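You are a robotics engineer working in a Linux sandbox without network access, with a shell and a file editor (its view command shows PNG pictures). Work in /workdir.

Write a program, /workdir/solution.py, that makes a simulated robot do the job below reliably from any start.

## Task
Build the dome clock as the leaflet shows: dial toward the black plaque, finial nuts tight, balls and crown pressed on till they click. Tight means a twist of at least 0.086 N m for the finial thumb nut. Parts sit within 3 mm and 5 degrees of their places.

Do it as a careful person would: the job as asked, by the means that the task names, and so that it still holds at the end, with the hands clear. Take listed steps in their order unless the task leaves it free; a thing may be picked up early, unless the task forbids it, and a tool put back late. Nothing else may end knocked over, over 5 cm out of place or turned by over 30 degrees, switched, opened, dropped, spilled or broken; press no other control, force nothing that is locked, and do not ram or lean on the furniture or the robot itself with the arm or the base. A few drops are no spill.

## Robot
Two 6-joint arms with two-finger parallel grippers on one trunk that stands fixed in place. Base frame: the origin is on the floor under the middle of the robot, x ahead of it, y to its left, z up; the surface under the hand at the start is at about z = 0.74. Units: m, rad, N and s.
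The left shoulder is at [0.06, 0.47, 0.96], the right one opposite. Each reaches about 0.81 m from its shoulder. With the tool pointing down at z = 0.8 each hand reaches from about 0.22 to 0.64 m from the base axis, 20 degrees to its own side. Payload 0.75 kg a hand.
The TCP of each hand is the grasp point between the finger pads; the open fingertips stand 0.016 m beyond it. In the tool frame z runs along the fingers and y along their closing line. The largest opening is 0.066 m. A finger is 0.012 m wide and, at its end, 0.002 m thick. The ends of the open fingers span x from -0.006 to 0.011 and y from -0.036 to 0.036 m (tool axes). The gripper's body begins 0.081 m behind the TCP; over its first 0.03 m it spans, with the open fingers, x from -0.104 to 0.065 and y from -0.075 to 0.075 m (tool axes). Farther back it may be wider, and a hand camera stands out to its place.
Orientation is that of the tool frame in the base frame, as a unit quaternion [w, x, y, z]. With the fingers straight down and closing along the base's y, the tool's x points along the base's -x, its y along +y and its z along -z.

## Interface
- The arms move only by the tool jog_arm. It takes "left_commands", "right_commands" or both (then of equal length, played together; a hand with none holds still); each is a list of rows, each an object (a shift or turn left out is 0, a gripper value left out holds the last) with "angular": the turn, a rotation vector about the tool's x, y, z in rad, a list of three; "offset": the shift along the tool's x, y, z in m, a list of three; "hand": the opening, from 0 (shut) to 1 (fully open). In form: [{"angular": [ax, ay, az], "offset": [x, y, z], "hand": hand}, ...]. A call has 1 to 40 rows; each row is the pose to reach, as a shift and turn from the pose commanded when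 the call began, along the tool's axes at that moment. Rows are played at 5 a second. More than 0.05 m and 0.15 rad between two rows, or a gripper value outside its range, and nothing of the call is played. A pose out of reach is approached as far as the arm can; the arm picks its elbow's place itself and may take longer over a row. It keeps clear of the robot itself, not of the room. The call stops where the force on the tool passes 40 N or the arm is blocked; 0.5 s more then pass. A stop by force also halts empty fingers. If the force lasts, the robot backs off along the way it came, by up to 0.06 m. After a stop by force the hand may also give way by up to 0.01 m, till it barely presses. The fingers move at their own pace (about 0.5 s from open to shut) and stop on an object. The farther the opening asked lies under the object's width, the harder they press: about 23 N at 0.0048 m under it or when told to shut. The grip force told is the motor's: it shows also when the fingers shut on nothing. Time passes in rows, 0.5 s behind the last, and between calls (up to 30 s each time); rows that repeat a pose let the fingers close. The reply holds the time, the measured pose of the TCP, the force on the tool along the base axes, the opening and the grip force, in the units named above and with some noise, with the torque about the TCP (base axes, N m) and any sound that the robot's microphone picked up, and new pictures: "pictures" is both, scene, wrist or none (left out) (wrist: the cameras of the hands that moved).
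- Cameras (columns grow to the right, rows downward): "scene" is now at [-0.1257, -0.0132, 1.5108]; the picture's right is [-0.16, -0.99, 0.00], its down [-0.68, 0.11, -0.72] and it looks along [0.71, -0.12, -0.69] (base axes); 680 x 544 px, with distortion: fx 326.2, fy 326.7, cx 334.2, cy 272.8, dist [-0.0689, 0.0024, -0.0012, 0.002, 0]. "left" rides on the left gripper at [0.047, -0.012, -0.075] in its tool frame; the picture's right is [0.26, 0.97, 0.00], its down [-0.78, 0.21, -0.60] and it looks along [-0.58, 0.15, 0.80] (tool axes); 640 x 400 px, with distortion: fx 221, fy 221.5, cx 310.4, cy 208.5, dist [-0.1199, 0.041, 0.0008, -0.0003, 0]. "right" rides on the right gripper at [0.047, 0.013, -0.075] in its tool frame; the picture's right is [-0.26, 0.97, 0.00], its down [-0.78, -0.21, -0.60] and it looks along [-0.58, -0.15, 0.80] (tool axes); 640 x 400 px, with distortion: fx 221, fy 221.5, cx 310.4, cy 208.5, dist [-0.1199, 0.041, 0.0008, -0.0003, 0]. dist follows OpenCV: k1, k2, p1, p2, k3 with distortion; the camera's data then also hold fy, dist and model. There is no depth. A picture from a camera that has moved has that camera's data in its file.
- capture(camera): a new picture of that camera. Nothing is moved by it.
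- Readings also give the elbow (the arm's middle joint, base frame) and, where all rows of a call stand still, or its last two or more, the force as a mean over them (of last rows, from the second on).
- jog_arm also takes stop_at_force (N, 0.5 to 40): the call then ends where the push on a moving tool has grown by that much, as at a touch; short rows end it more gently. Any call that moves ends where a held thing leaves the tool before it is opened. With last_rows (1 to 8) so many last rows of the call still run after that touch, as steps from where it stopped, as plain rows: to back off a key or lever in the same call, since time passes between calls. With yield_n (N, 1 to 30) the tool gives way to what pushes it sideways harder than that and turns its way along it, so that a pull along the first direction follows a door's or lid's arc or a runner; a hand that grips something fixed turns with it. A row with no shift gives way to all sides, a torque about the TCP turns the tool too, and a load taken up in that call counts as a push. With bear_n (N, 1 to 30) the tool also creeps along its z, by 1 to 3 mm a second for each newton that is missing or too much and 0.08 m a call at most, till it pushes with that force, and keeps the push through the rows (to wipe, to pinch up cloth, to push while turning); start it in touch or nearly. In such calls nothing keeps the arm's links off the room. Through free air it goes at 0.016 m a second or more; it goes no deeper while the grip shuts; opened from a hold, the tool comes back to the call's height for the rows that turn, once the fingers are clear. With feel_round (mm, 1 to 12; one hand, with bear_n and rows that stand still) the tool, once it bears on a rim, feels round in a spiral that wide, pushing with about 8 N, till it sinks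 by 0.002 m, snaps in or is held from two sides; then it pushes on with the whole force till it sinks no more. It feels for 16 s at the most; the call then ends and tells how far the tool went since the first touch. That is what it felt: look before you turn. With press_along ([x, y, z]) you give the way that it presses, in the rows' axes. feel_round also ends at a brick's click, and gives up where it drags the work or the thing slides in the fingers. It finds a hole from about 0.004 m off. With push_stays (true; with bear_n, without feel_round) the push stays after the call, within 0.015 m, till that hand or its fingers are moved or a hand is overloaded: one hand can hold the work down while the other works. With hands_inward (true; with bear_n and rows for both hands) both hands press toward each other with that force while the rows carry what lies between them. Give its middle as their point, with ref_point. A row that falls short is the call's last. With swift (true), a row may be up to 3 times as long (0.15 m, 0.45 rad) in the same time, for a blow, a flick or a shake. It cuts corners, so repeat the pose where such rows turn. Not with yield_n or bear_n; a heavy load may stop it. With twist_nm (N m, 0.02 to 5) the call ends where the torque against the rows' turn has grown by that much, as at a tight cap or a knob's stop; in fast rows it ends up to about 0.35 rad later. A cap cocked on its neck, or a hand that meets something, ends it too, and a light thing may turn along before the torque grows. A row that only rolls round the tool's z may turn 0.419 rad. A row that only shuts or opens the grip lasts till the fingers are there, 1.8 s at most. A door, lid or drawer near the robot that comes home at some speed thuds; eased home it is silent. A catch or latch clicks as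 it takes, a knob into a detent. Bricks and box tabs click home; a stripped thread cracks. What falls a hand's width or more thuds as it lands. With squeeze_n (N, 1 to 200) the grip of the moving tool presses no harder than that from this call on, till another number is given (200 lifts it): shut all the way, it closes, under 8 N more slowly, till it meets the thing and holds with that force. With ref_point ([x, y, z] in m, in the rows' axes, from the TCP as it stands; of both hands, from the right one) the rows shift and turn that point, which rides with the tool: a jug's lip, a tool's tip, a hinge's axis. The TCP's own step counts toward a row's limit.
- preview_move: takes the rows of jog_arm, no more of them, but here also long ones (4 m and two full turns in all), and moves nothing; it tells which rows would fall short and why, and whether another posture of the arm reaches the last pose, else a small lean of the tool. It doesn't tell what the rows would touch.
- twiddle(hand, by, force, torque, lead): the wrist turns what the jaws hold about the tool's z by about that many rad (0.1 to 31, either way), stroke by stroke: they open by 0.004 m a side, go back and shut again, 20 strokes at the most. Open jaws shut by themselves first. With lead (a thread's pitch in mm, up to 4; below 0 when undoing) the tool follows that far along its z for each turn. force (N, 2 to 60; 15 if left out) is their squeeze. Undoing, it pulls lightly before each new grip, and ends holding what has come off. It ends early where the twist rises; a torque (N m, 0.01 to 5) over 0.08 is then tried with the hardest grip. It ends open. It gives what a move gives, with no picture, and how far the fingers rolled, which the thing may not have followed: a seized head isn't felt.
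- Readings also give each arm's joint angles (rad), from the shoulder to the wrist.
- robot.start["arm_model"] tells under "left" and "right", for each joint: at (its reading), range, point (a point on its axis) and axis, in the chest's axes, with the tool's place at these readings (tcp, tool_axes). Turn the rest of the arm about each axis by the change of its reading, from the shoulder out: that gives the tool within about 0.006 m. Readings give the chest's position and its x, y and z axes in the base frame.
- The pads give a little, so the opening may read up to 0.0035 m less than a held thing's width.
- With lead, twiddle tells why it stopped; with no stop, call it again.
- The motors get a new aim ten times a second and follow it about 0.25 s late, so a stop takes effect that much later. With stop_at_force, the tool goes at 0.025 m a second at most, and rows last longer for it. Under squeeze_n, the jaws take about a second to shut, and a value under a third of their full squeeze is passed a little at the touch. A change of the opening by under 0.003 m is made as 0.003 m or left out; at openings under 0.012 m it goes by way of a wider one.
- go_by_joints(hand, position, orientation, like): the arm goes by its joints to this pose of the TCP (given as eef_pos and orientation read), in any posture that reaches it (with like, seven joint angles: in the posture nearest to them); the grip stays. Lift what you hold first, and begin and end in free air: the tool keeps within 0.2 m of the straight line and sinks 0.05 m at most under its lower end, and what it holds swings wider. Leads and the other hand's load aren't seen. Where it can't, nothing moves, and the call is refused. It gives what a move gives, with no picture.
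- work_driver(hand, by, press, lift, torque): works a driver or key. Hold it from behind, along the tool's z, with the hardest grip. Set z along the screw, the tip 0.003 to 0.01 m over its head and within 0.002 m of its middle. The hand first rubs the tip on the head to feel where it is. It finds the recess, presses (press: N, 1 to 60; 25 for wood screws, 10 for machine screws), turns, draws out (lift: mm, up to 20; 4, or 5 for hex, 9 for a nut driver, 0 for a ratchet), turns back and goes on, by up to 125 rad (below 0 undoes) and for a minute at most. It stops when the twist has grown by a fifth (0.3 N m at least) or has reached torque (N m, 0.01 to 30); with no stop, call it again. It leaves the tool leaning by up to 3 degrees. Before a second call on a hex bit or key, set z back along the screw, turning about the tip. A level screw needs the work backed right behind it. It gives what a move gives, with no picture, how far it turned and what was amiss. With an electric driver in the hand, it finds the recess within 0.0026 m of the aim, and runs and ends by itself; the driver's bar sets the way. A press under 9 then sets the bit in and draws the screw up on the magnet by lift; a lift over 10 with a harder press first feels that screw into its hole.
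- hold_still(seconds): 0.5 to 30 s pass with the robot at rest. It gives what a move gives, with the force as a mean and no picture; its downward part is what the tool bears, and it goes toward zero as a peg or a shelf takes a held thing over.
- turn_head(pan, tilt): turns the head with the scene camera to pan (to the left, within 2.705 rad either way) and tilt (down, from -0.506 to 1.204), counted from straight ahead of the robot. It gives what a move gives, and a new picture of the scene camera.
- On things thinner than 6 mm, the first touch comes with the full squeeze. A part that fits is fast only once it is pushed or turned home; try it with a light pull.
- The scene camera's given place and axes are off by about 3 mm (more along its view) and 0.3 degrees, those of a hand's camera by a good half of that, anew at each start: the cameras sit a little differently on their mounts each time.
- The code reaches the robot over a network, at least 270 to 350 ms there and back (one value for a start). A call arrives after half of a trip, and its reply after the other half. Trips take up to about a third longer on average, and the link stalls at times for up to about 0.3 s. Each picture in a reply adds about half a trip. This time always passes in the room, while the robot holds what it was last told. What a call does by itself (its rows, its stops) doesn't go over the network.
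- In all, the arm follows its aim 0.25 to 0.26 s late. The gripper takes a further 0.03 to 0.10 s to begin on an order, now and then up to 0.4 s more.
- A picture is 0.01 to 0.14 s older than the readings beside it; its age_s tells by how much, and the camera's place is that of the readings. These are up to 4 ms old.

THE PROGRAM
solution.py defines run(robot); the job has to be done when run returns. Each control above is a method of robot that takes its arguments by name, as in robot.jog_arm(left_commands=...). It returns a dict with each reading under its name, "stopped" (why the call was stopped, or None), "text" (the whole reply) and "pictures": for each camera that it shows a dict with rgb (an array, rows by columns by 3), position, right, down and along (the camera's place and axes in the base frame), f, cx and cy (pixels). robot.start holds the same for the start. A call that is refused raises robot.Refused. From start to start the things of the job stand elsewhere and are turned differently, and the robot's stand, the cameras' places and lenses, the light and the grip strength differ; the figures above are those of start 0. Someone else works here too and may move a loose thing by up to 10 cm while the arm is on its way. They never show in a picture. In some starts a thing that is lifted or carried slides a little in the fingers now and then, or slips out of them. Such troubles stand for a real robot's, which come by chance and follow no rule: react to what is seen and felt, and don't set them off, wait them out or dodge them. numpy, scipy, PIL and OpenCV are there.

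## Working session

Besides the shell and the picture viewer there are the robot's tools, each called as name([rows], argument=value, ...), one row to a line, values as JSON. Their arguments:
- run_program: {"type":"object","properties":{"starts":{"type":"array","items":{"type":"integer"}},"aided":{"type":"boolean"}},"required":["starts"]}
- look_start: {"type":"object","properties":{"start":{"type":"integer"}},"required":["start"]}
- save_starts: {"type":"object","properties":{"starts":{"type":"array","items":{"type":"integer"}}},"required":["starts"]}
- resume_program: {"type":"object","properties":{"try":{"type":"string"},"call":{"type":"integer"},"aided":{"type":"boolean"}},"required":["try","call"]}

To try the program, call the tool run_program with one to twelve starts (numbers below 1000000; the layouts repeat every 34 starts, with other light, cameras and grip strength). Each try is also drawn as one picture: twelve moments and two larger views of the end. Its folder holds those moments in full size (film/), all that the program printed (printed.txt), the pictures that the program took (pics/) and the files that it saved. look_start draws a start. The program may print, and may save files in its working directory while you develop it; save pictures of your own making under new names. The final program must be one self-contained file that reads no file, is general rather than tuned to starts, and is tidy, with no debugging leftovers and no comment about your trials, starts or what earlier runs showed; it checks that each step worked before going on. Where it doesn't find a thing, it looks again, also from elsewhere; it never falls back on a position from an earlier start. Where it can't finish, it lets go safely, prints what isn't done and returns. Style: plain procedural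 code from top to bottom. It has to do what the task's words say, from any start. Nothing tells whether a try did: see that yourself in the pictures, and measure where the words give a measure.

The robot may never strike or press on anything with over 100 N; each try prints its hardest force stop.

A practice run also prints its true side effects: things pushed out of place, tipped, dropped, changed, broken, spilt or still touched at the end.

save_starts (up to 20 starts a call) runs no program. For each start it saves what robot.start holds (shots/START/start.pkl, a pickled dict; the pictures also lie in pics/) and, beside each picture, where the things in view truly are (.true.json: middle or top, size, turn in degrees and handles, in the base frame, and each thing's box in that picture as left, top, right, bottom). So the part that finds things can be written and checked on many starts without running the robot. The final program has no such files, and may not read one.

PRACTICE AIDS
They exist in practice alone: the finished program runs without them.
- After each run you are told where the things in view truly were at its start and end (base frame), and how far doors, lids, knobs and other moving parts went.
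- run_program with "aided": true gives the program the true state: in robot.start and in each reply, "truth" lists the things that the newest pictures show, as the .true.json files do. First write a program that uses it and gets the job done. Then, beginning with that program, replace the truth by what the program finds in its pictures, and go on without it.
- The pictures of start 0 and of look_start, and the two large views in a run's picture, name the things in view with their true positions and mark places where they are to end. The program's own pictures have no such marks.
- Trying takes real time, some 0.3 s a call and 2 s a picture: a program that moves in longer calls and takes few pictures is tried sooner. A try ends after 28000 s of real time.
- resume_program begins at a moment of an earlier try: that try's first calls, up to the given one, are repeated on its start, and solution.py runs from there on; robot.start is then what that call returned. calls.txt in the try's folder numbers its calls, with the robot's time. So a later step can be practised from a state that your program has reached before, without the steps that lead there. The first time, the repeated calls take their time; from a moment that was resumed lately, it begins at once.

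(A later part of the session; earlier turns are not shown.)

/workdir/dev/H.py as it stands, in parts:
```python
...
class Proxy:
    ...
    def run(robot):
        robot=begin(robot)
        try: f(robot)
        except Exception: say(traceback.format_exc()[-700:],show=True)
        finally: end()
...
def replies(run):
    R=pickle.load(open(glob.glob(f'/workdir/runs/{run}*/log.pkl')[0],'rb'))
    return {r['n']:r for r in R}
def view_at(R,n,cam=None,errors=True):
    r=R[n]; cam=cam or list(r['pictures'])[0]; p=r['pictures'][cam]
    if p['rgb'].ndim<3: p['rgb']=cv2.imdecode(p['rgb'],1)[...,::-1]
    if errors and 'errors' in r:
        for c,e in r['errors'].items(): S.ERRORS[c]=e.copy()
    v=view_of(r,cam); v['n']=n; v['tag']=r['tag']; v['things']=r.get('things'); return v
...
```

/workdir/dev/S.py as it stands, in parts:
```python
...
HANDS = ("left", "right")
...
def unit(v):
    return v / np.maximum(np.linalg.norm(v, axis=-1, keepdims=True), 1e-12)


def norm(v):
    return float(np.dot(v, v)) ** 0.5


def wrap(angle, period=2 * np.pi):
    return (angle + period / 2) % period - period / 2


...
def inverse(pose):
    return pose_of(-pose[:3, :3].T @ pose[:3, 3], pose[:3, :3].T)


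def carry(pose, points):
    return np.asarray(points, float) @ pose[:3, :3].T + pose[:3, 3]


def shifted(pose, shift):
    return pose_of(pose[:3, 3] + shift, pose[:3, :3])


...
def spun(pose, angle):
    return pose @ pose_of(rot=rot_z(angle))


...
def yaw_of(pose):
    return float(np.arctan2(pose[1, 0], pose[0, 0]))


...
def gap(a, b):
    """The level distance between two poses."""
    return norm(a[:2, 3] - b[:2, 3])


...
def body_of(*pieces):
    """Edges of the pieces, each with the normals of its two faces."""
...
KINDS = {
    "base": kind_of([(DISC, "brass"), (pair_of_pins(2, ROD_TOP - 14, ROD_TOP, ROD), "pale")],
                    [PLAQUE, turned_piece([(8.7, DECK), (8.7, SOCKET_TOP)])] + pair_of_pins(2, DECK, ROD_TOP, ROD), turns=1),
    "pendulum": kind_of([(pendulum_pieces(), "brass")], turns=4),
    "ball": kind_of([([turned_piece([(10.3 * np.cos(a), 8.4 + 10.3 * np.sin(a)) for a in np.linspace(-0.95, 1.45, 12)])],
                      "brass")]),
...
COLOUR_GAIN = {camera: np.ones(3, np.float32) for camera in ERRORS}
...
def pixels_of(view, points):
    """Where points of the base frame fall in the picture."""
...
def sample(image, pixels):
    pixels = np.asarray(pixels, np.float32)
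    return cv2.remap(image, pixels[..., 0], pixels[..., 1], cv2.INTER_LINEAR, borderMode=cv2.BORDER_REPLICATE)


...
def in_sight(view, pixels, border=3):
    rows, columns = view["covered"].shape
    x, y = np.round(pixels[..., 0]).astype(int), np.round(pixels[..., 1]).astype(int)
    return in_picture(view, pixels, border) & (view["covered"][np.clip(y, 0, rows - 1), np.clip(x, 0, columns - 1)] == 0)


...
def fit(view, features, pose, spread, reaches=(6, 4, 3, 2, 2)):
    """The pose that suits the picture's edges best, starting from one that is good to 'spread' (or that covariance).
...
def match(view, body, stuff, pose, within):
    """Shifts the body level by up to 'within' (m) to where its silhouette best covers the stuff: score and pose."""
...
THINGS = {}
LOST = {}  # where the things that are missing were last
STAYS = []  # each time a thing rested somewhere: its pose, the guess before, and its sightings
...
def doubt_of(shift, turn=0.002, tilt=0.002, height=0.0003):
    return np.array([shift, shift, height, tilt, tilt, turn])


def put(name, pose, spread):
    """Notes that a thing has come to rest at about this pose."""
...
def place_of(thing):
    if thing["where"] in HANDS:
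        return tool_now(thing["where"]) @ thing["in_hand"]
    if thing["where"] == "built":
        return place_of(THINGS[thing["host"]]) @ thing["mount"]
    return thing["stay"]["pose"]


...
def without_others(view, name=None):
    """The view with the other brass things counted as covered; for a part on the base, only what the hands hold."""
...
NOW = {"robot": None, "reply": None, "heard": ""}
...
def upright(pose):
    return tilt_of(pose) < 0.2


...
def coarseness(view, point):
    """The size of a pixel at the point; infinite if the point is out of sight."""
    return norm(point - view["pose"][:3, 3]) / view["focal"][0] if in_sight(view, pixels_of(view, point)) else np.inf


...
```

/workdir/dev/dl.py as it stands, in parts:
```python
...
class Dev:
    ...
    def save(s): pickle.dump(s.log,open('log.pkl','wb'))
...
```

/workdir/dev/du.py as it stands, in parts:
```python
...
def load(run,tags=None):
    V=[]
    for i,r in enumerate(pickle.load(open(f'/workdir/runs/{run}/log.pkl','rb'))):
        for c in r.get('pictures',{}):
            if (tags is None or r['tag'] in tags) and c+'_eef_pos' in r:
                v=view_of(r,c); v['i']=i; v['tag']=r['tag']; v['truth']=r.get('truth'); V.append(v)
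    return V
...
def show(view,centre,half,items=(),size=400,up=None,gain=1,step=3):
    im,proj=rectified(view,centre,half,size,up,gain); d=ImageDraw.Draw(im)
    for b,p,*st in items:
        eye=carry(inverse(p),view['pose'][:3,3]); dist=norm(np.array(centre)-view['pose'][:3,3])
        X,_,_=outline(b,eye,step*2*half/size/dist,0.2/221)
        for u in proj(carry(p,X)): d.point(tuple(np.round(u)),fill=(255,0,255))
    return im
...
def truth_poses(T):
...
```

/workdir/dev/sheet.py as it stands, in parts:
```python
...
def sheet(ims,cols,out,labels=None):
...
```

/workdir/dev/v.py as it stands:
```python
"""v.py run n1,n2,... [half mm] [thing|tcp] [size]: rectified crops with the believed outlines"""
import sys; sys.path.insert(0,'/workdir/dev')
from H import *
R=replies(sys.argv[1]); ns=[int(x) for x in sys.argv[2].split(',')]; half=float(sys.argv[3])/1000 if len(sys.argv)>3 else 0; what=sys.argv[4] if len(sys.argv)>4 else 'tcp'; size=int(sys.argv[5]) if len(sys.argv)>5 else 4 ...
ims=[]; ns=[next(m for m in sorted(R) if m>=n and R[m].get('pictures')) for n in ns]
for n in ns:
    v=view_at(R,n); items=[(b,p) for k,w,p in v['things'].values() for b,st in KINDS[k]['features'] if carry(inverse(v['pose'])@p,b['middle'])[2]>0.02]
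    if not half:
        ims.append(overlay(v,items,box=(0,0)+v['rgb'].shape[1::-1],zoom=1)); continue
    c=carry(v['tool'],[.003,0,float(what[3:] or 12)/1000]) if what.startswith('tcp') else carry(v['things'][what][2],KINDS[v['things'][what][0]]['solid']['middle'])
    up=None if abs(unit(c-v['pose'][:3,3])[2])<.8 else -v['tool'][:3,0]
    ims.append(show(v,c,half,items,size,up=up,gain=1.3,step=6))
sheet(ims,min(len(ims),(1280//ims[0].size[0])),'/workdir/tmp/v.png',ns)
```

View /workdir/tmp/v.png

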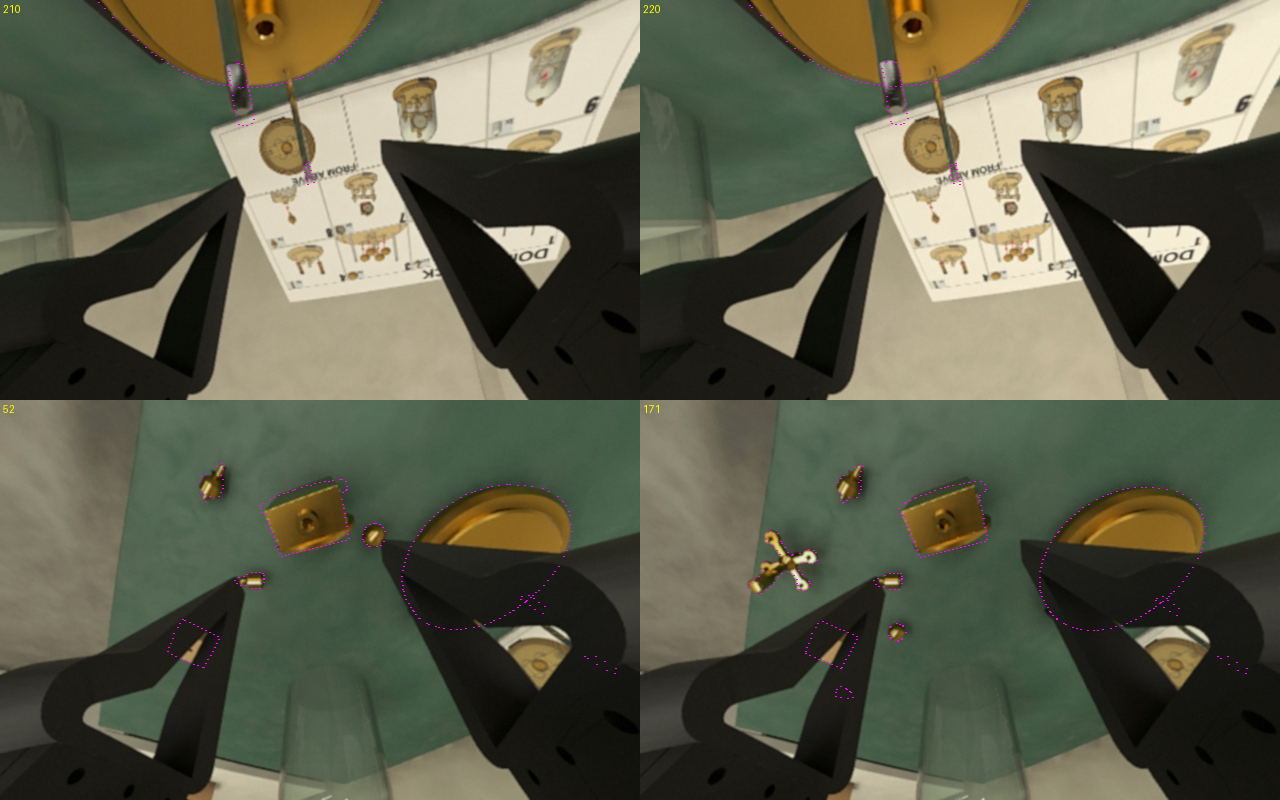

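```bash
cd /workdir; python dev/v.py 035_start204 52,171 60 movement 420; cp tmp/v.png tmp/v1.png; python dev/v.py 035_start206 1042,1073,1104 60 movement 420; cp tmp/v.png tmp/v2.png;  python dev/v.py 035_start206 588,602,616 80 platform 420; cp tmp/v.png tmp/v3.png; python - <<'E'
from PIL import Image
ims=[Image.open(f'/workdir/tmp/v{k}.png') for k in (1,2,3)]
W=max(i.size[0] for i in ims); o=Image.new('RGB',(W,sum(i.size[1] for i in ims))); y=0
for i in ims: o.paste(i,(0,y)); y+=i.size[1]
o.save('/workdir/tmp/v.png')
E
sed -n 1700,1726p runs/035_start206/log.txt | cut -c1-200; sed -n 1050,1066p runs/035_start206/log.txt | cut -c1-200
```

```text
1033 1806.2/1283 go_by_0 L [389.    9.9 914.1] F[4.4, -5.7, 0.2] T[-0.07, 0.0, -0.05] w65.8 g0.1   
1034 1807.2/1283 jog_ar1 L [389.2  10.7 913.8] F[4.0, -5.4, -0.3] T[-0.07, -0.03, -0.03] w65.8 g0.0 {'pictures': 'wrist'}  
< notice base
1035 1811.2/1286 go_by_0 L [ 212.8  456.6 1115.9] F[1.5, -1.1, 1.4] T[0.0, -0.03, -0.06] w65.8 g0.1   
1036 1813.6/1287 go_by_0 R [380.6 -40.7 905.6] F[-2.6, -1.9, 0.4] T[-0.04, 0.01, -0.01] w66.0 g0.2   
1037 1814.6/1288 jog_ar1 R [380.7 -40.4 904.8] F[-2.5, -2.8, -0.6] T[-0.03, 0.02, 0.03] w66.0 g0.1 {'pictures': 'wrist'}  
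< notice base
< notice platform
< notice platform
< find_turn 2 [388.6  -3.7 838.4]y79.3t0.0
< examine [388.6  -3.7 838.4]y79.3t0.0
> seat_part movement platform [1] 0.0100 0.0700
> preview <r c0.8 lean15 lean15>
1038 1819.4/1291 go_by_0 R [391.   -4.1 941.8] F[-3.7, -6.3, -1.4] T[0.08, 0.0, 0.03] w66.0 g0.1   
1039 1820.5/1292 jog_ar1 R [391.1  -4.1 942. ] F[-3.7, -6.4, -0.8] T[0.06, 0.02, 0.04] w66.0 g0.1 {'pictures': 'wrist'}  
< notice base platform movement block crown
> take movement <r c0.8 lean15 lean15>
1040 1823.9/1294 go_by_0 R [ 350.6 -159.8  942. ] F[2.6, 3.7, -0.3] T[0.03, -0.06, 0.03] w66.0 g0.1   
1041 1825.2/1294 go_by_0 R [ 350.4 -160.4  872.4] F[0.3, -0.2, 1.7] T[0.0, 0.06, 0.02] w66.0 g0.0   
1042 1826.4/1295 jog_ar1 R [ 350.3 -160.6  872.1] F[1.4, 0.9, 1.7] T[-0.01, 0.05, 0.05] w66.0 g0.0 {'pictures': 'wrist'}  
< notice block
< notice 
< refit False [ 351.7 -157.4  739.9]y-29.9t0.1
1043 1829.3/1297 jog_ar2 R [ 350.1 -160.8  870.7] F[-0.3, 1.0, -0.2] T[-0.02, 0.03, -0.07] w61.0 g0.1   
!! 1043 At the movement: the movement is not where it was.
> stand_back
1044 1830.6/1298 jog_ar2 R [ 350.5 -160.6  870.4] F[0.6, 0.4, 0.6] T[-0.04, 0.02, 0.03] w61.0 g0.0   
## the platform
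> seat_part platform base [2] 0.0150 0.0700
> preview <l c0.9 lean15 lean15>
 583 1014.0/679 jog_ar2 L [373.5 -49.8 918.8] F[-0.6, 0.1, -2.5] T[-0.07, -0.08, -0.05] w65.6 g0.1   
 584 1015.5/680 go_by_0 L [376.2  -1.4 899. ] F[-4.0, 3.7, 0.1] T[0.02, -0.04, 0.08] w65.6 g0.2   
 585 1016.6/681 jog_ar1 L [375.5  -0.9 899.5] F[-3.1, 4.8, -1.5] T[-0.02, -0.06, 0.04] w65.6 g0.2 {'pictures': 'wrist'}  
< notice base movement block crown nut2
> take platform <l c0.9 lean15 lean15>
 586 1019.2/682 go_by_0 L [492.9 305.8 899.6] F[4.3, -1.4, -0.7] T[0.06, 0.01, -0.01] w65.6 g0.2   
 587 1020.4/683 go_by_0 L [492.  305.1 851.8] F[-0.2, 0.3, 1.3] T[0.04, 0.01, 0.0] w65.6 g0.0   
 588 1021.5/684 jog_ar1 L [490.9 304.7 849.6] F[-1.4, 1.5, 0.6] T[-0.02, -0.03, -0.01] w65.6 g0.0 {'pictures': 'wrist'}  
< notice board base block nut1 nut2
< notice 
< refit False [492.3 306.3 759.2]y87.7t0.1
 589 1024.2/686 jog_ar2 L [489.9 304.1 849.7] F[-1.4, -0.1, 0.8] T[0.02, -0.05, 0.01] w40.6 g0.0   
!! 589 At the platform: the platform is not where it was.
> stand_back
```

View /workdir/tmp/v.png

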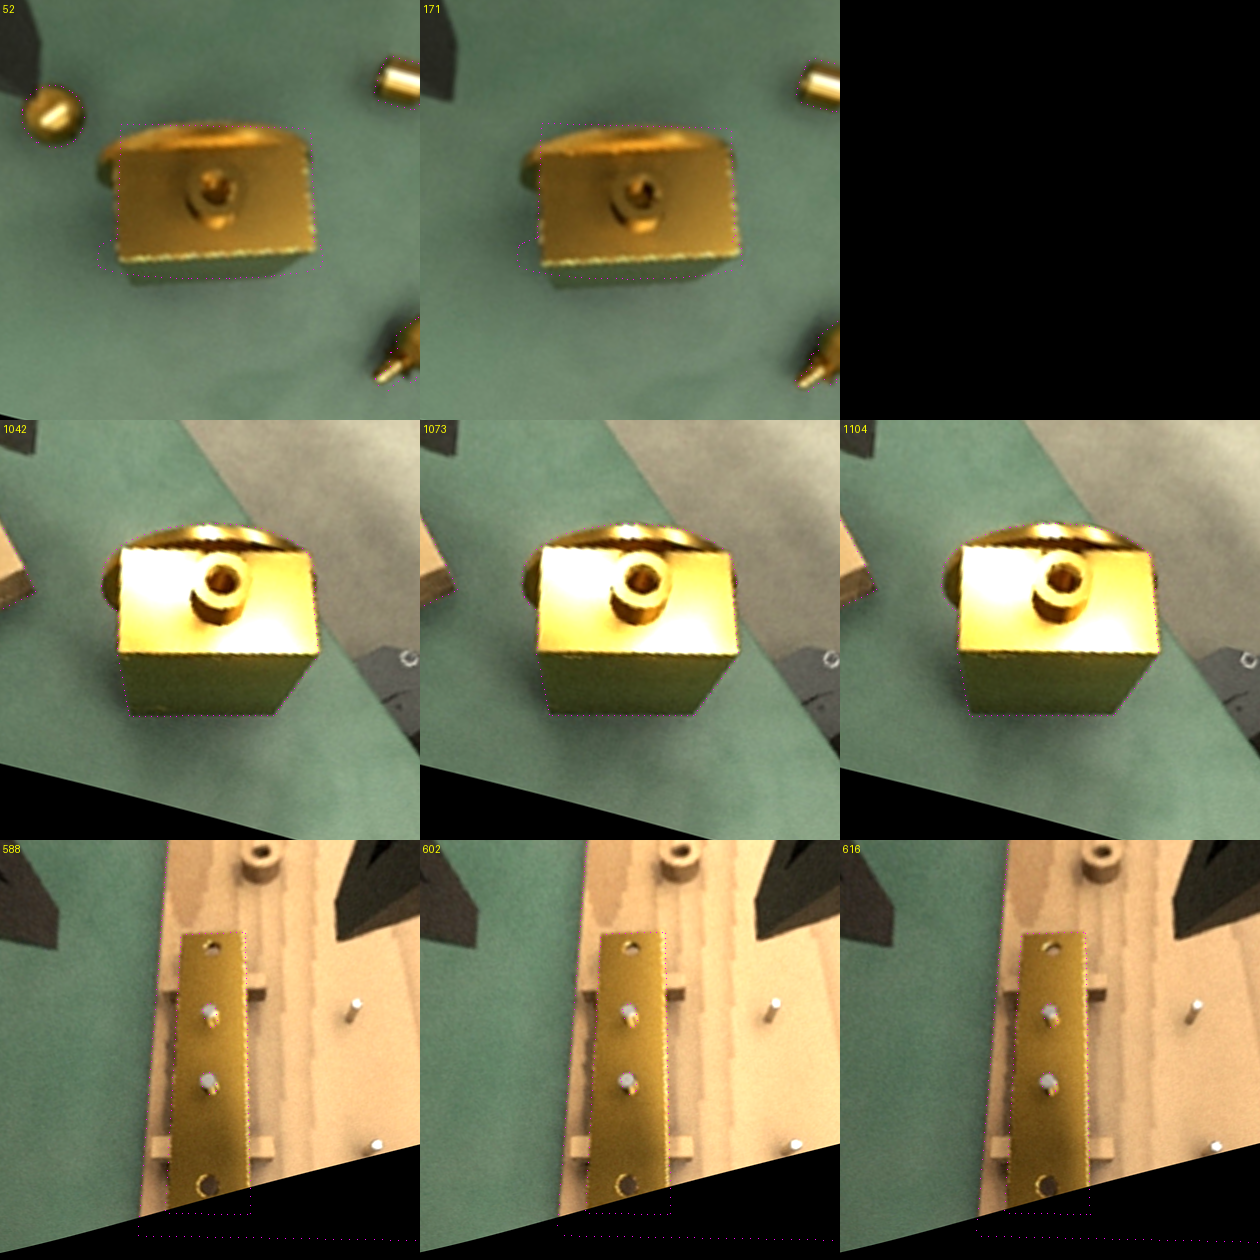

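```bash
cd /workdir; sed -n 205,228p runs/035_start207/log.txt | cut -c1-160; sed -n 425,447p runs/035_start206/log.txt | cut -c1-160; sed -n 1420,1442p runs/035_start209/log.txt | cut -c1-160
```

```text
< notice ball1 ball4
< notice crown nut1 nut2
< notice nut2 ball3 ball4
< notice crown ball2
< find ball 1:l [543.2  83.7 739.9]y-0.0t0.0; ball 2:l [277.1 250.9 748. ]y0.0t0.0; ball 3:l [235.7 423.6 740. ]y0.0t0.0; ball 4:l [398.4 172.  748. ]y-0.0t0.0;
CHECKPOINT 0 50 | base:l [344.1  -7.5 741.2]y-81.1t0.1; board:l [353.  287.3 740. ]y-91.4t0.0; block:l [ 260.6 -239.8  739.9]y89.8t0.0; dome:l [ 420.1 -353.9  7
## placing the base
> check_front base
  51  107.1/110 go_by_0 R [280.7 -29.3 866.7] F[-0.2, -2.5, 0.9] T[-0.07, 0.01, 0.01] w65.9 g0.0   
  52  108.2/111 jog_ar1 R [280.8 -29.  866.8] F[-1.1, -1.7, 1.3] T[-0.04, 0.03, 0.02] w65.9 g0.0 {'pictures': 'wrist'}  
< notice base crown ball1 ball2
< front_evidence 0.23
  53  111.1/114 go_by_0 R [ 211.  -454.4 1113.4] F[1.4, 1.5, 1.6] T[-0.01, -0.05, -0.07] w65.9 g0.0   
  54  114.0/115 go_by_0 L [393.3  34.1 867.2] F[-4.7, 4.5, 0.7] T[0.08, 0.0, 0.04] w65.9 g0.1   
  55  115.0/117 jog_ar1 L [393.5  33.8 867.2] F[-4.0, 4.1, 0.6] T[0.06, 0.0, -0.01] w65.9 g0.1 {'pictures': 'wrist'}  
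< notice base block nut1 nut2
< front_evidence -0.01
  56  118.2/119 go_by_0 L [ 211.3  454.2 1112.9] F[1.0, -0.6, 2.2] T[-0.04, -0.02, -0.04] w65.9 g0.0   
  57  121.2/120 go_by_0 R [413.6 -66.1 845.6] F[-6.1, -3.2, 1.3] T[-0.07, -0.04, 0.0] w65.9 g0.0   
  58  122.2/121 jog_ar1 R [413.9 -65.7 845.1] F[-3.0, -2.1, 1.4] T[-0.04, -0.02, -0.02] w65.9 g0.0 {'pictures': 'wrist'}  
< notice board base movement nut2 ball2 ball3 ball4
< front_evidence -0.00
!! 58 At placing the base: the front of the base can't be made out.
> stand_back
< notice base
< notice base
< notice base
< find_rods base:l [375.2   0.7 740.2]y-94.3t0.1
> check_front base
 189  344.2/259 go_by_0 R [ 211.2 -446.8 1114.2] F[-0.5, 1.0, -0.9] T[0.04, -0.04, 0.05] w66.0 g0.0   
 190  346.7/260 go_by_0 L [312.   22.6 866.8] F[-0.3, 4.2, 1.4] T[0.05, -0.01, 0.03] w66.0 g0.0   
 191  347.7/261 jog_ar1 L [313.2  21.9 867.1] F[-1.1, 2.2, 0.6] T[0.04, 0.05, 0.02] w66.0 g0.1 {'pictures': 'wrist'}  
< notice board base platform movement pillar1 crown nut1 ball3 ball4
< front_evidence 0.27
 192  350.8/262 go_by_0 L [ 212.2  456.7 1115.6] F[1.1, -0.9, 1.5] T[0.02, -0.06, 0.05] w66.0 g0.2   
 193  354.0/264 go_by_0 R [445.8 -58.4 844.5] F[-5.7, -3.9, 1.3] T[-0.08, -0.05, -0.02] w66.0 g0.1   
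 194  355.0/265 jog_ar1 R [445.9 -58.1 844.9] F[-6.0, -5.1, 0.7] T[-0.07, -0.05, -0.06] w66.0 g0.0 {'pictures': 'wrist'}  
< notice board base pillar2 ball3 ball4
< front_evidence -0.16
 195  356.8/266 go_by_0 R [446.9 -57.7 896.7] F[4.7, 2.4, -0.5] T[0.05, -0.01, 0.02] w66.0 g0.0   
 196  360.2/267 go_by_0 R [304.3 -57.  897. ] F[2.0, 2.6, -2.7] T[0.06, 0.01, 0.04] w66.0 g0.1   
 197  361.8/268 go_by_0 R [303.9 -58.3 845.8] F[0.5, -0.9, 0.7] T[-0.03, 0.07, 0.06] w66.0 g0.1   
 198  362.9/269 jog_ar1 R [303.9 -59.4 845.1] F[-0.2, -0.2, 0.6] T[0.0, 0.05, 0.01] w66.0 g0.1 {'pictures': 'wrist'}  
< notice board base movement nut1 ball1 ball3 ball4
< front_evidence -0.03
!! 198 At placing the base: the front of the base can't be made out.
> stand_back
< notice platform
< notice platform
< find_turn 2 [379.8 -10.1 838. ]y89.1t0.0
< examine [379.8 -10.1 838. ]y89.1t0.0
CHECKPOINT 7 862 | base:l [380.  -10.1 740.7]y-90.9t0.0; board:l [503.5 214.4 740. ]y-90.2t0.1; block:l [ 412.1 -341.4  740.4]y89.8t0.1; platform:b [379.8 -10.1
## the movement
> check_front movement
 863 1479.9/1103 go_by_0 R [ 613.6 -175.5  889.3] F[-2.9, -1.9, 0.6] T[-0.04, 0.02, 0.0] w66.0 g0.0   
 864 1481.0/1104 jog_ar1 R [ 614.5 -174.8  889.7] F[-0.6, -0.4, 0.5] T[-0.06, 0.05, 0.0] w66.0 g0.0 {'pictures': 'wrist'}  
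< notice 
< front_evidence -0.17
 865 1483.1/1105 go_by_0 R [ 613.5 -174.6  993.8] F[1.1, 0.6, -2.0] T[0.05, -0.05, -0.04] w66.0 g0.1   
 866 1485.3/1106 go_by_0 R [ 614.5 -283.5  992.9] F[4.8, 1.2, 0.0] T[-0.03, -0.02, -0.08] w66.0 g0.0   
 867 1486.4/1107 jog_ar1 R [ 614.3 -283.3  993.1] F[4.7, 1.4, 0.3] T[-0.06, -0.04, -0.07] w66.0 g0.0 {'pictures': 'wrist'}  
< notice board movement
< front_evidence 0.21
 868 1489.9/1109 go_by_0 R [ 589.3 -140.5  992.6] F[-5.2, -5.6, -0.3] T[0.01, 0.01, 0.03] w66.0 g0.0   
 869 1491.2/1109 go_by_0 R [ 589.6 -141.6  867.6] F[0.4, 1.5, 1.4] T[0.0, 0.06, 0.04] w66.0 g0.0   
 870 1492.2/1110 jog_ar1 R [ 589.8 -141.7  867.1] F[0.6, 0.5, 1.7] T[-0.08, 0.03, 0.02] w66.0 g0.1 {'pictures': 'wrist'}  
< notice movement
< front_evidence 0.21
!! 870 At the movement: the front of the movement can't be made out.
> stand_back
```

```bash
cd /workdir; cat > dev/stack.py <<'E'
"""stack.py 'run ns half what size' ... : several v.py sheets one above the other"""
import sys,subprocess
from PIL import Image
ims=[]
for a in sys.argv[1:]:
    subprocess.run([sys.executable,'/workdir/dev/v.py']+a.split(),check=True); ims.append(Image.open('/workdir/tmp/v.png').copy())
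W=max(i.size[0] for i in ims); o=Image.new('RGB',(W,sum(i.size[1] for i in ims))); y=0
for i in ims: o.paste(i,(0,y)); y+=i.size[1]
o.save('/workdir/tmp/v.png')
E
python dev/stack.py "035_start207 52,55,58 110 base 360" "035_start206 191,194,198 110 base 360" "035_start209 864,867,870 60 movement 360" && echo ok
```

```text
ok
```

View /workdir/tmp/v.png

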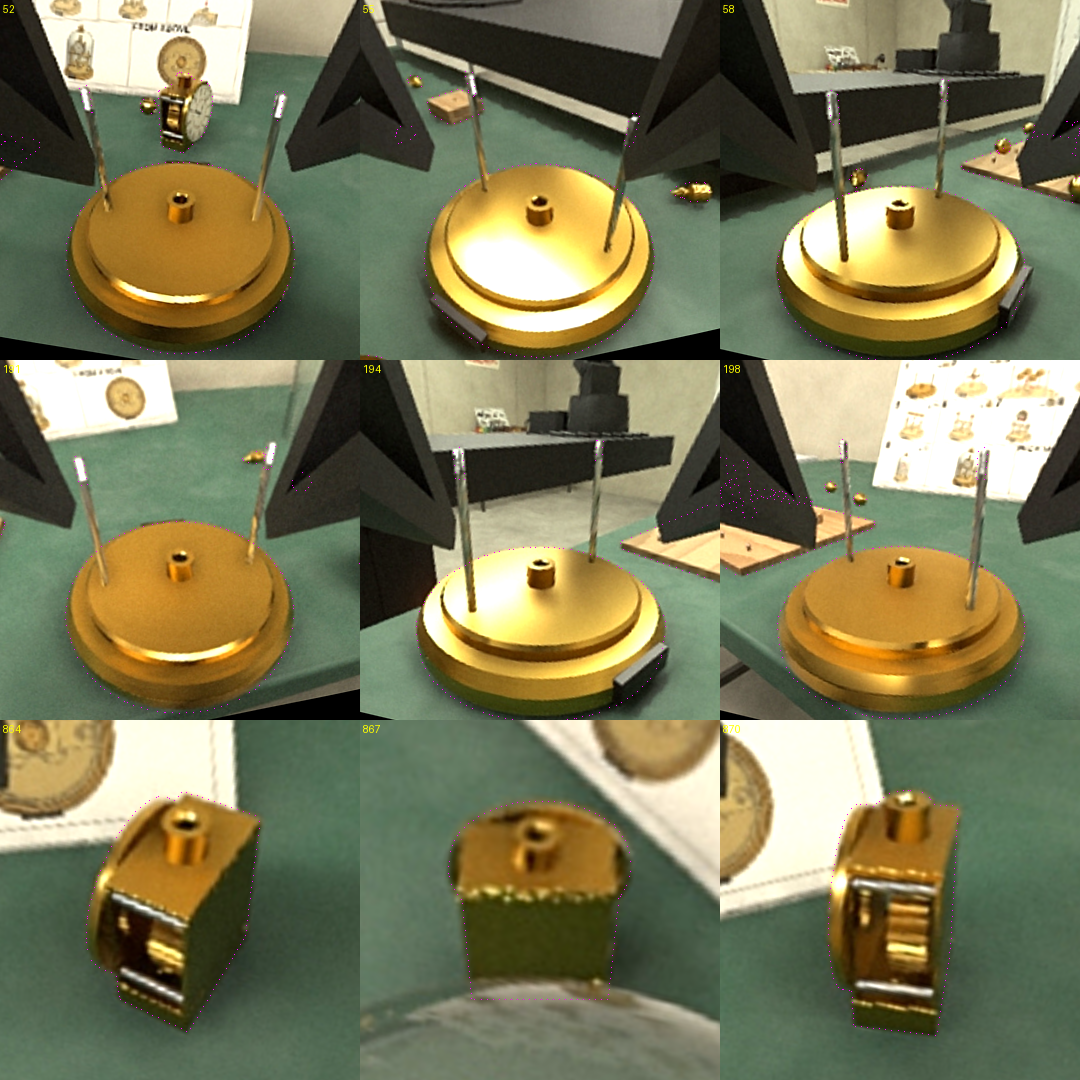

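```bash
cd /workdir; cat > dev/data.py <<'E'
"""iterate logged views with the believed world rebuilt"""
from H import *
def rebuild(v,spread=0.001):
    THINGS.clear(); STAYS.clear(); LOST.clear()
    for name,(k,w,p) in v['things'].items():
        t=put(name,p,doubt_of(spread,0.015 if KINDS[k]['turns'] or not upright(p) else 0.002))
        if w in HANDS: t.update(where=w,in_hand=inverse(v['tool'])@p if v['camera']==w else np.eye(4)); 
        elif w!='loose': t['where']='built'; t['was']=w
    for name,t in list(THINGS.items()):
        if t['where'] in HANDS and t['where']!=v['camera']: del THINGS[name]
        elif t['where']=='built': t.update(host='base',mount=inverse(THINGS['base']['stay']['pose'])@t['stay']['pose'])
    THINGS['base']['where']='loose' if 'base' in THINGS else None
def views(run,first=0,last=10**9,step=1):
    R=replies(run); k=0
    for n in sorted(R):
        r=R[n]
        if first<=n<=last and r.get('pictures') and r.get('things') and 'base' in r['things']:
            k+=1
            if k%step: continue
            v=view_at(R,n); v['truth']=r.get('truth'); S.NOW['reply']=r
            yield v
            r['pictures']=None
E
cat > tmp/t_gate.py <<'E'
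import sys; sys.path.insert(0,'/workdir/dev')
from data import *
for run,n,name in (('035_start204',210,'base'),('035_start205',100,'base'),('035_start205',569,'platform'),('035_start206',588,'platform'),('035_start206',1042,'movement'),('035_start204',52,'movement')):
    v=next(views(run,n,n)); rebuild(v); t=THINGS[name]; w=without_others(v,name); p=place_of(t); b,st=t['features'][0]
    print(run,n,name,'match %.2f'%match(w,b,st,p,.004)[0],end=' ')
    for F in (t['features'],t['features'][:1],[(b,'any') for b,_ in t['features']]):
        f=fit(w,F,p,doubt_of(.001,.015),(5,3,2,2)); print('| %.2f %d d%.1f'%(f['share'],f['count'],gap(p,f['pose'])*1e3),end=' ')
    print()
    if name=='platform':
        px=pixels_of(v,carry(p,np.array([[0.03,0,.003],[0.0,0.03,-.011],[0.0,-0.019,-.011]])))[None]; print(sample(v['rgb'],px),sample(v['brass'],px),sample(v['wood'],px),COLOUR_GAIN)
E
python tmp/t_gate.py
```

```text
035_start204 210 base match 0.21 | 0.45 65 d0.8 | 0.60 46 d1.2 | 0.81 109 d2.2 
035_start205 100 base match 0.67 | 0.43 60 d0.7 | 0.47 47 d0.3 | 0.84 117 d1.6 
035_start205 569 platform match 0.75 | 0.42 73 d0.9 | 0.47 54 d2.1 | 0.85 147 d0.3 
[[[106.49  76.38  25.47]
  [215.98 174.62 124.15]
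  [ 83.86  62.46  35.02]]] [[1. 0. 1.]] [[0. 1. 1.]] {'left': array([0.92, 1.  , 1.04], dtype=float32), 'right': array([0.96, 1.  , 0.97], dtype=float32), 'scene': array([1., 1., 1.], dtype=float32)}
035_start206 588 platform match 0.79 | 0.42 69 d0.2 | 0.50 50 d1.3 | 0.86 141 d0.3 
[[[ 85.61  59.    18.59]
  [187.31 150.01 105.56]
  [ 84.39  63.55  42.7 ]]] [[1. 0. 1.]] [[0. 1. 1.]] {'left': array([0.99, 1.  , 0.98], dtype=float32), 'right': array([0.96, 1.  , 0.97], dtype=float32), 'scene': array([1., 1., 1.], dtype=float32)}
035_start206 1042 movement match 0.56 | 0.35 38 d0.3 | 0.35 38 d0.3 | 0.94 103 d0.2 
035_start204 52 movement match 0.79 | 0.29 31 d0.3 | 0.29 31 d0.3 | 0.46 49 d0.6 
```

```bash
cd /workdir; cat > tmp/t_gate2.py <<'E'
import sys; sys.path.insert(0,'/workdir/dev')
from data import *
from collections import defaultdict
rng=np.random.default_rng(0); D=defaultdict(list); FR=[]
for run in sys.argv[2:]:
  for v in views(run,45,step=2):
    if v['camera']=='scene': continue
    rebuild(v)
    for name,t in THINGS.items():
        if t['where']!='loose' or t['kind'] in FIXTURES: continue
        p=place_of(t); b,st=t['features'][0]; m=carry(inverse(v['pose'])@p,b['middle'])
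        if m[2]<.45*norm(m) or norm(m)>0.25+b['radius']: continue
        w=without_others(v,name); row=[]
        a=rng.uniform(0,6.28); q=shifted(p,rng.uniform(.008,.04)*np.array([np.cos(a),np.sin(a),0]))
        for pp in (p,q):
          for F in (t['features'],[(b,'any') for b,_ in t['features']]):
            f=fit(w,F,pp,doubt_of(.001,.015),(5,3,2,2)); row+=[f['share'],f['count'],gap(p,f['pose'])*1e3]
        if row[1]+row[4]>10: D[t['kind']].append(row+[v['n'],int(run[-3:])])
pickle.dump(dict(D),open(sys.argv[1],'wb'))
E
(python tmp/t_gate2.py tmp/g1.pkl 035_start204 035_start205 035_start207 032_start201 & python tmp/t_gate2.py tmp/g2.pkl 035_start206 035_start208 035_start209 032_start202; wait); python - <<'E'
import pickle,numpy as np
np.set_printoptions(suppress=True,linewidth=200,precision=2)
A=[pickle.load(open(f'/workdir/tmp/g{k}.pkl','rb')) for k in (1,2)]
for k in A[0]:
    r=np.array(A[0][k]+A[1][k]); ok=lambda i,t:(r[:,i]>t)&(r[:,i+1]>=12)
    vis=(r[:,1]>=12)|(r[:,4]>=12); r=r[vis]
    print(f"{k:9s} n{len(r):4d} colour {ok(0,.45).mean():.2f} any.65 {ok(3,.65).mean():.2f} either {(ok(0,.45)|ok(3,.65)).mean():.2f} | false colour {(ok(6,.45)&(r[:,8]>3)).mean():.3f} any.65 {(ok(9,.65)&(r[:,11]>3)).mean():.3f} any.75 {(ok(9,.75)&(r[:,11]>3)).mean():.3f} either.75 {(ok(0,.45)|ok(3,.75)).mean():.2f}")
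E
```

```text
base      n 217 colour 0.94 any.65 0.94 either 0.99 | false colour 0.000 any.65 0.000 any.75 0.000 either.75 0.97
ball      n  81 colour 1.00 any.65 1.00 either 1.00 | false colour 0.000 any.65 0.012 any.75 0.000 either.75 1.00
nut       n  61 colour 0.95 any.65 0.95 either 0.97 | false colour 0.000 any.65 0.000 any.75 0.000 either.75 0.97
crown     n  29 colour 0.97 any.65 0.97 either 0.97 | false colour 0.000 any.65 0.000 any.75 0.000 either.75 0.97
movement  n  73 colour 0.73 any.65 0.86 either 0.88 | false colour 0.000 any.65 0.000 any.75 0.000 either.75 0.85
pendulum  n  18 colour 1.00 any.65 0.94 either 1.00 | false colour 0.000 any.65 0.000 any.75 0.000 either.75 1.00
pillar    n  31 colour 0.94 any.65 0.94 either 1.00 | false colour 0.000 any.65 0.032 any.75 0.000 either.75 0.94
platform  n  34 colour 0.62 any.65 0.97 either 1.00 | false colour 0.000 any.65 0.029 any.75 0.000 either.75 0.94Traceback (most recent call last):
  File "<stdin>", line 5, in <module>
KeyError: 'dome'
```

```bash
cd /workdir; cat > tmp/t_front.py <<'E'
import sys; sys.path.insert(0,'/workdir/dev')
from data import *
out=[]
for run in sys.argv[2:]:
  T={}
  for v in views(run,10):
    for k,p in truth_poses(v['truth'] or []):
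        if k in FRONTS: T[k]=p
    if v['camera']=='scene': continue
    rebuild(v)
    for k in FRONTS:
        if k not in THINGS or k not in T or THINGS[k]['where']!='loose': continue
        p=place_of(THINGS[k]); d=wrap(yaw_of(p)-yaw_of(T[k]))
        if gap(p,T[k])>.012 or abs(wrap(d,np.pi))>.1: continue
        if abs(d)>1.5: p=spun(p,np.pi)
        w=without_others(v,k)
        for sign,pose in ((1,p),(-1,spun(p,np.pi))):
            P=carry(pose,FRONTS[k]); facing=-unit(v['pose'][:3,3]-P.mean(0))@pose[:3,1]; px=pixels_of(v,P)
            if facing>.1 and in_sight(w,px).all() and coarseness(v,P.mean(0))<.002:
                out.append((k,sign,facing,coarseness(v,P.mean(0)),sample(cv2.GaussianBlur(v['rgb'],(0,0),.7),px[None])[0],run,v['n']))
pickle.dump(out,open(sys.argv[1],'wb'))
E
(python tmp/t_front.py tmp/g1.pkl 035_start204 035_start205 035_start207 032_start201 032_start200 & python tmp/t_front.py tmp/g2.pkl 035_start206 035_start208 035_start209 032_start202 031_start148; wait); python - <<'E'
import pickle,numpy as np
np.set_printoptions(suppress=True,linewidth=200,precision=2)
A=sum([pickle.load(open(f'/workdir/tmp/g{k}.pkl','rb')) for k in (1,2)],[])
for k in ('base','movement'):
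  for sign in (1,-1):
    for lo,hi in ((.1,.3),(.3,.6),(.6,1)):
        B=[a for a in A if a[0]==k and a[1]==sign and lo<a[2]<=hi]
        if not B: continue
        C=np.array([a[4] for a in B]); top=C[...,:2].max(-1); bl=(C[...,2]+3)/(top+3); gr=(C[...,1]+3)/(C[...,0]+3)
        s=((bl>.62)&(gr<1.1)).mean(1)
        print(k,sign,lo,len(B),'neutral pct',np.percentile(s,[0,5,25,50,75,95,100]),'blue',np.percentile(bl,[5,50,95]),'g/r',np.percentile(gr,[5,50,95]),'top',np.percentile(top,[5,50,95]))
E
```

```text
base 1 0.1 18 neutral pct [0.   0.   0.08 0.5  0.83 1.   1.  ] blue [0.5  0.74 0.82] g/r [0.86 1.   1.17] top [29.95 42.52 56.4 ]
base 1 0.3 18 neutral pct [0.   0.   0.   0.33 0.5  1.   1.  ] blue [0.68 0.75 0.82] g/r [0.9  1.14 1.26] top [15.75 29.15 45.36]
base 1 0.6 9 neutral pct [0.   0.2  0.67 1.   1.   1.   1.  ] blue [0.61 0.72 0.78] g/r [0.83 0.97 1.12] top [14.71 18.51 37.62]
base -1 0.1 8 neutral pct [0.   0.   0.   0.08 0.38 0.5  0.5 ] blue [0.45 0.7  0.82] g/r [0.88 1.11 1.22] top [32.78 52.13 78.4 ]
base -1 0.3 18 neutral pct [0.   0.   0.   0.   0.17 0.33 0.33] blue [0.23 0.51 0.83] g/r [0.87 1.09 1.2 ] top [36.49 50.64 75.24]
base -1 0.6 13 neutral pct [0.   0.   0.   0.   0.   0.07 0.17] blue [0.16 0.3  0.67] g/r [0.83 1.04 1.18] top [38.34 52.5  70.37]
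movement 1 0.1 6 neutral pct [1. 1. 1. 1. 1. 1. 1.] blue [0.71 0.77 0.81] g/r [0.92 0.95 1.02] top [127.23 178.93 220.62]
movement 1 0.3 7 neutral pct [1. 1. 1. 1. 1. 1. 1.] blue [0.7  0.74 0.78] g/r [0.94 0.95 1.02] top [ 97.47 141.78 204.1 ]
movement 1 0.6 13 neutral pct [1. 1. 1. 1. 1. 1. 1.] blue [0.67 0.75 0.79] g/r [0.85 0.94 1.01] top [110.31 160.37 236.29]
movement -1 0.1 23 neutral pct [0. 0. 0. 0. 0. 0. 0.] blue [0.45 0.56 0.78] g/r [1.02 1.14 1.27] top [32.72 53.39 89.97]
movement -1 0.3 43 neutral pct [0.   0.   0.   0.   0.   0.12 0.12] blue [0.11 0.32 0.64] g/r [0.68 1.04 1.16] top [37.35 49.41 89.17]
movement -1 0.6 47 neutral pct [0.   0.   0.   0.   0.   0.   0.25] blue [0.06 0.26 0.32] g/r [0.57 0.99 1.06] top [43.99 53.56 84.57]
```

```bash
cd /workdir; cat > tmp/t_plq.py <<'E'
import sys; sys.path.insert(0,'/workdir/dev')
from data import *
A=sum([pickle.load(open(f'/workdir/tmp/g{k}.pkl','rb')) for k in (1,2)],[])
ims=[];lab=[]
for sign in (1,-1):
  B=sorted([a for a in A if a[0]=='base' and a[1]==sign and a[2]>.3 and a[3]<.0012],key=lambda a:a[2]); B=B[::max(1,len(B)//10)][:10]
  for a in B:
    v=next(views(a[5],a[6],a[6])); p=v['things']['base'][2]
    for s in (0,np.pi):
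        q=spun(p,s); P=carry(q,FRONTS['base'])
        if -unit(v['pose'][:3,3]-P.mean(0))@q[:3,1]>.1: break
    ims.append(show(v,P.mean(0),.035,[(body_of(PLAQUE),q)],256,gain=1.5,step=6)); lab.append('%d f%.2f'%(sign,a[2]))
sheet(ims,5,'/workdir/tmp/v.png',lab)
E
python tmp/t_plq.py && echo ok
```

```text
ok
```

View /workdir/tmp/v.png

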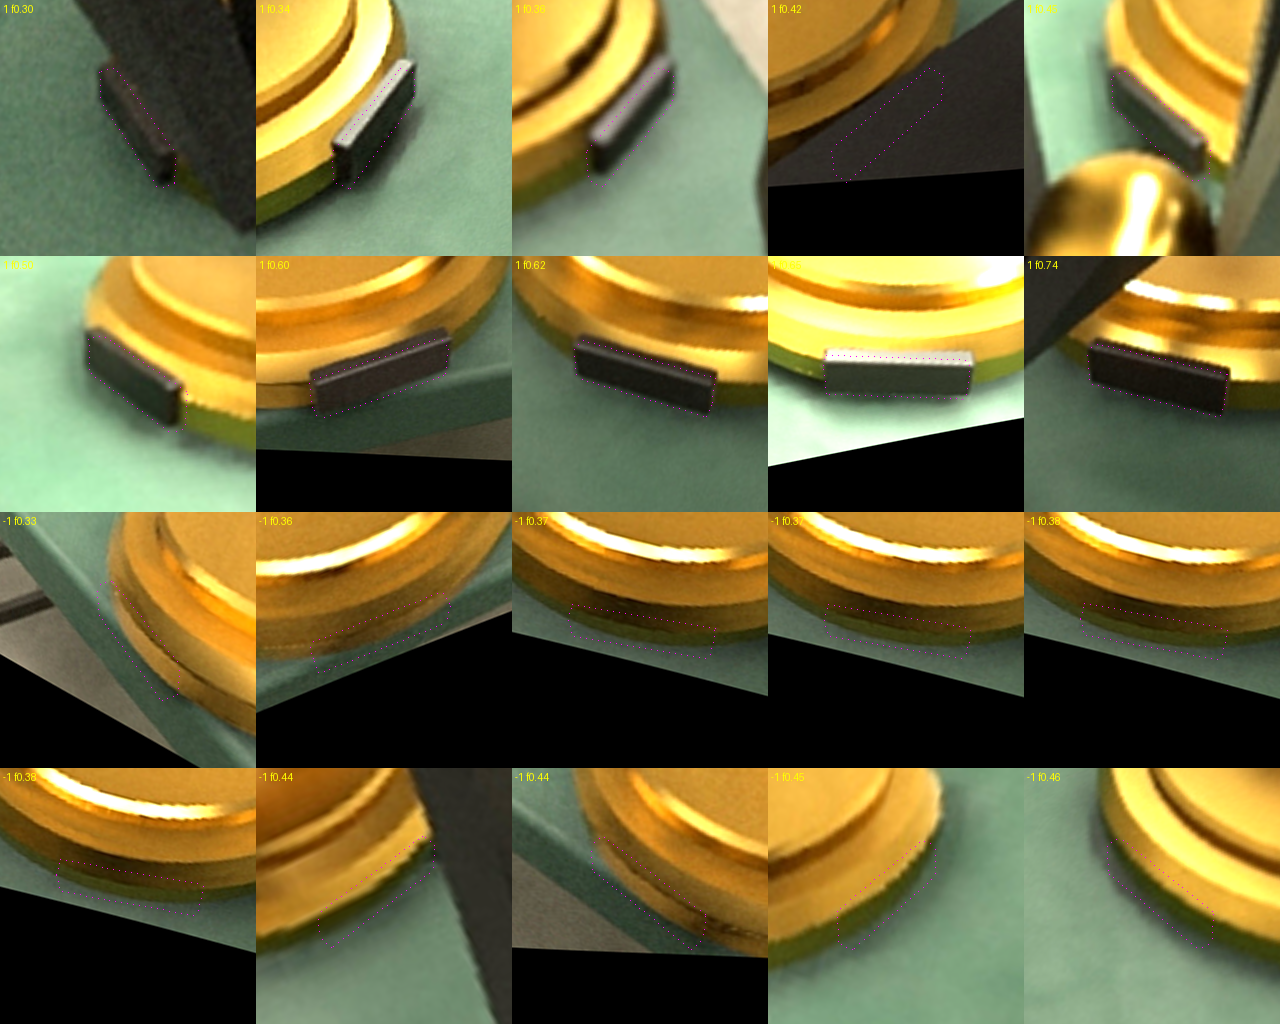

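```bash
cd /workdir; sed -i 's/^out=\[\]/out=[]; FRONTS["base"]=box_piece((-9,-3,3,9),(-76.3,),(11.5,13))/' tmp/t_front.py; (python tmp/t_front.py tmp/g1.pkl 035_start204 035_start205 035_start207 032_start201 032_start200 & python tmp/t_front.py tmp/g2.pkl 035_start206 035_start208 035_start209 032_start202 031_start148; wait); python - <<'E'
import pickle,numpy as np
np.set_printoptions(suppress=True,linewidth=200,precision=2)
A=sum([pickle.load(open(f'/workdir/tmp/g{k}.pkl','rb')) for k in (1,2)],[])
for k in ('base','movement'):
  for sign in (1,-1):
    for lo,hi in ((.1,.3),(.3,.6),(.6,1)):
      for c0,c1 in ((0,.0012),(.0012,.002)):
        B=[a for a in A if a[0]==k and a[1]==sign and lo<a[2]<=hi and c0<a[3]<c1]
        if not B: continue
        C=np.array([a[4] for a in B]); top=C[...,:2].max(-1); bl=(C[...,2]+3)/(top+3)
        print(k,sign,lo,c1,len(B),'median blue pct',np.percentile(np.median(bl,1),[0,5,25,50,75,95,100]))
E
```

```text
base 1 0.1 0.0012 11 median blue pct [0.72 0.74 0.8  0.82 0.88 0.89 0.89]
base 1 0.1 0.002 5 median blue pct [0.71 0.71 0.71 0.77 0.78 0.78 0.78]
base 1 0.3 0.0012 15 median blue pct [0.69 0.71 0.76 0.77 0.82 0.85 0.86]
base 1 0.3 0.002 6 median blue pct [0.66 0.66 0.67 0.71 0.74 0.77 0.78]
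base 1 0.6 0.0012 9 median blue pct [0.65 0.66 0.69 0.75 0.8  0.82 0.83]
base 1 0.6 0.002 1 median blue pct [0.57 0.57 0.57 0.57 0.57 0.57 0.57]
base -1 0.1 0.0012 6 median blue pct [0.22 0.23 0.26 0.27 0.3  0.61 0.71]
base -1 0.1 0.002 5 median blue pct [0.3  0.3  0.32 0.33 0.36 0.49 0.52]
base -1 0.3 0.0012 16 median blue pct [0.18 0.2  0.23 0.26 0.28 0.31 0.34]
base -1 0.3 0.002 4 median blue pct [0.27 0.27 0.27 0.28 0.29 0.3  0.3 ]
base -1 0.6 0.0012 5 median blue pct [0.22 0.22 0.25 0.29 0.29 0.35 0.36]
base -1 0.6 0.002 9 median blue pct [0.22 0.23 0.26 0.3  0.33 0.41 0.46]
movement 1 0.1 0.0012 4 median blue pct [0.77 0.77 0.77 0.78 0.79 0.79 0.79]
movement 1 0.1 0.002 2 median blue pct [0.73 0.74 0.74 0.75 0.76 0.77 0.77]
movement 1 0.3 0.0012 1 median blue pct [0.73 0.73 0.73 0.73 0.73 0.73 0.73]
movement 1 0.3 0.002 6 median blue pct [0.71 0.72 0.75 0.75 0.75 0.77 0.77]
movement 1 0.6 0.0012 12 median blue pct [0.7  0.72 0.74 0.75 0.75 0.75 0.75]
movement 1 0.6 0.002 1 median blue pct [0.81 0.81 0.81 0.81 0.81 0.81 0.81]
movement -1 0.1 0.0012 22 median blue pct [0.46 0.47 0.49 0.55 0.66 0.73 0.75]
movement -1 0.1 0.002 1 median blue pct [0.59 0.59 0.59 0.59 0.59 0.59 0.59]
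movement -1 0.3 0.0012 22 median blue pct [0.11 0.12 0.16 0.32 0.4  0.46 0.47]
movement -1 0.3 0.002 21 median blue pct [0.18 0.27 0.29 0.32 0.34 0.43 0.44]
movement -1 0.6 0.0012 22 median blue pct [0.06 0.06 0.09 0.25 0.27 0.27 0.28]
movement -1 0.6 0.002 25 median blue pct [0.07 0.08 0.23 0.27 0.28 0.29 0.31]
```

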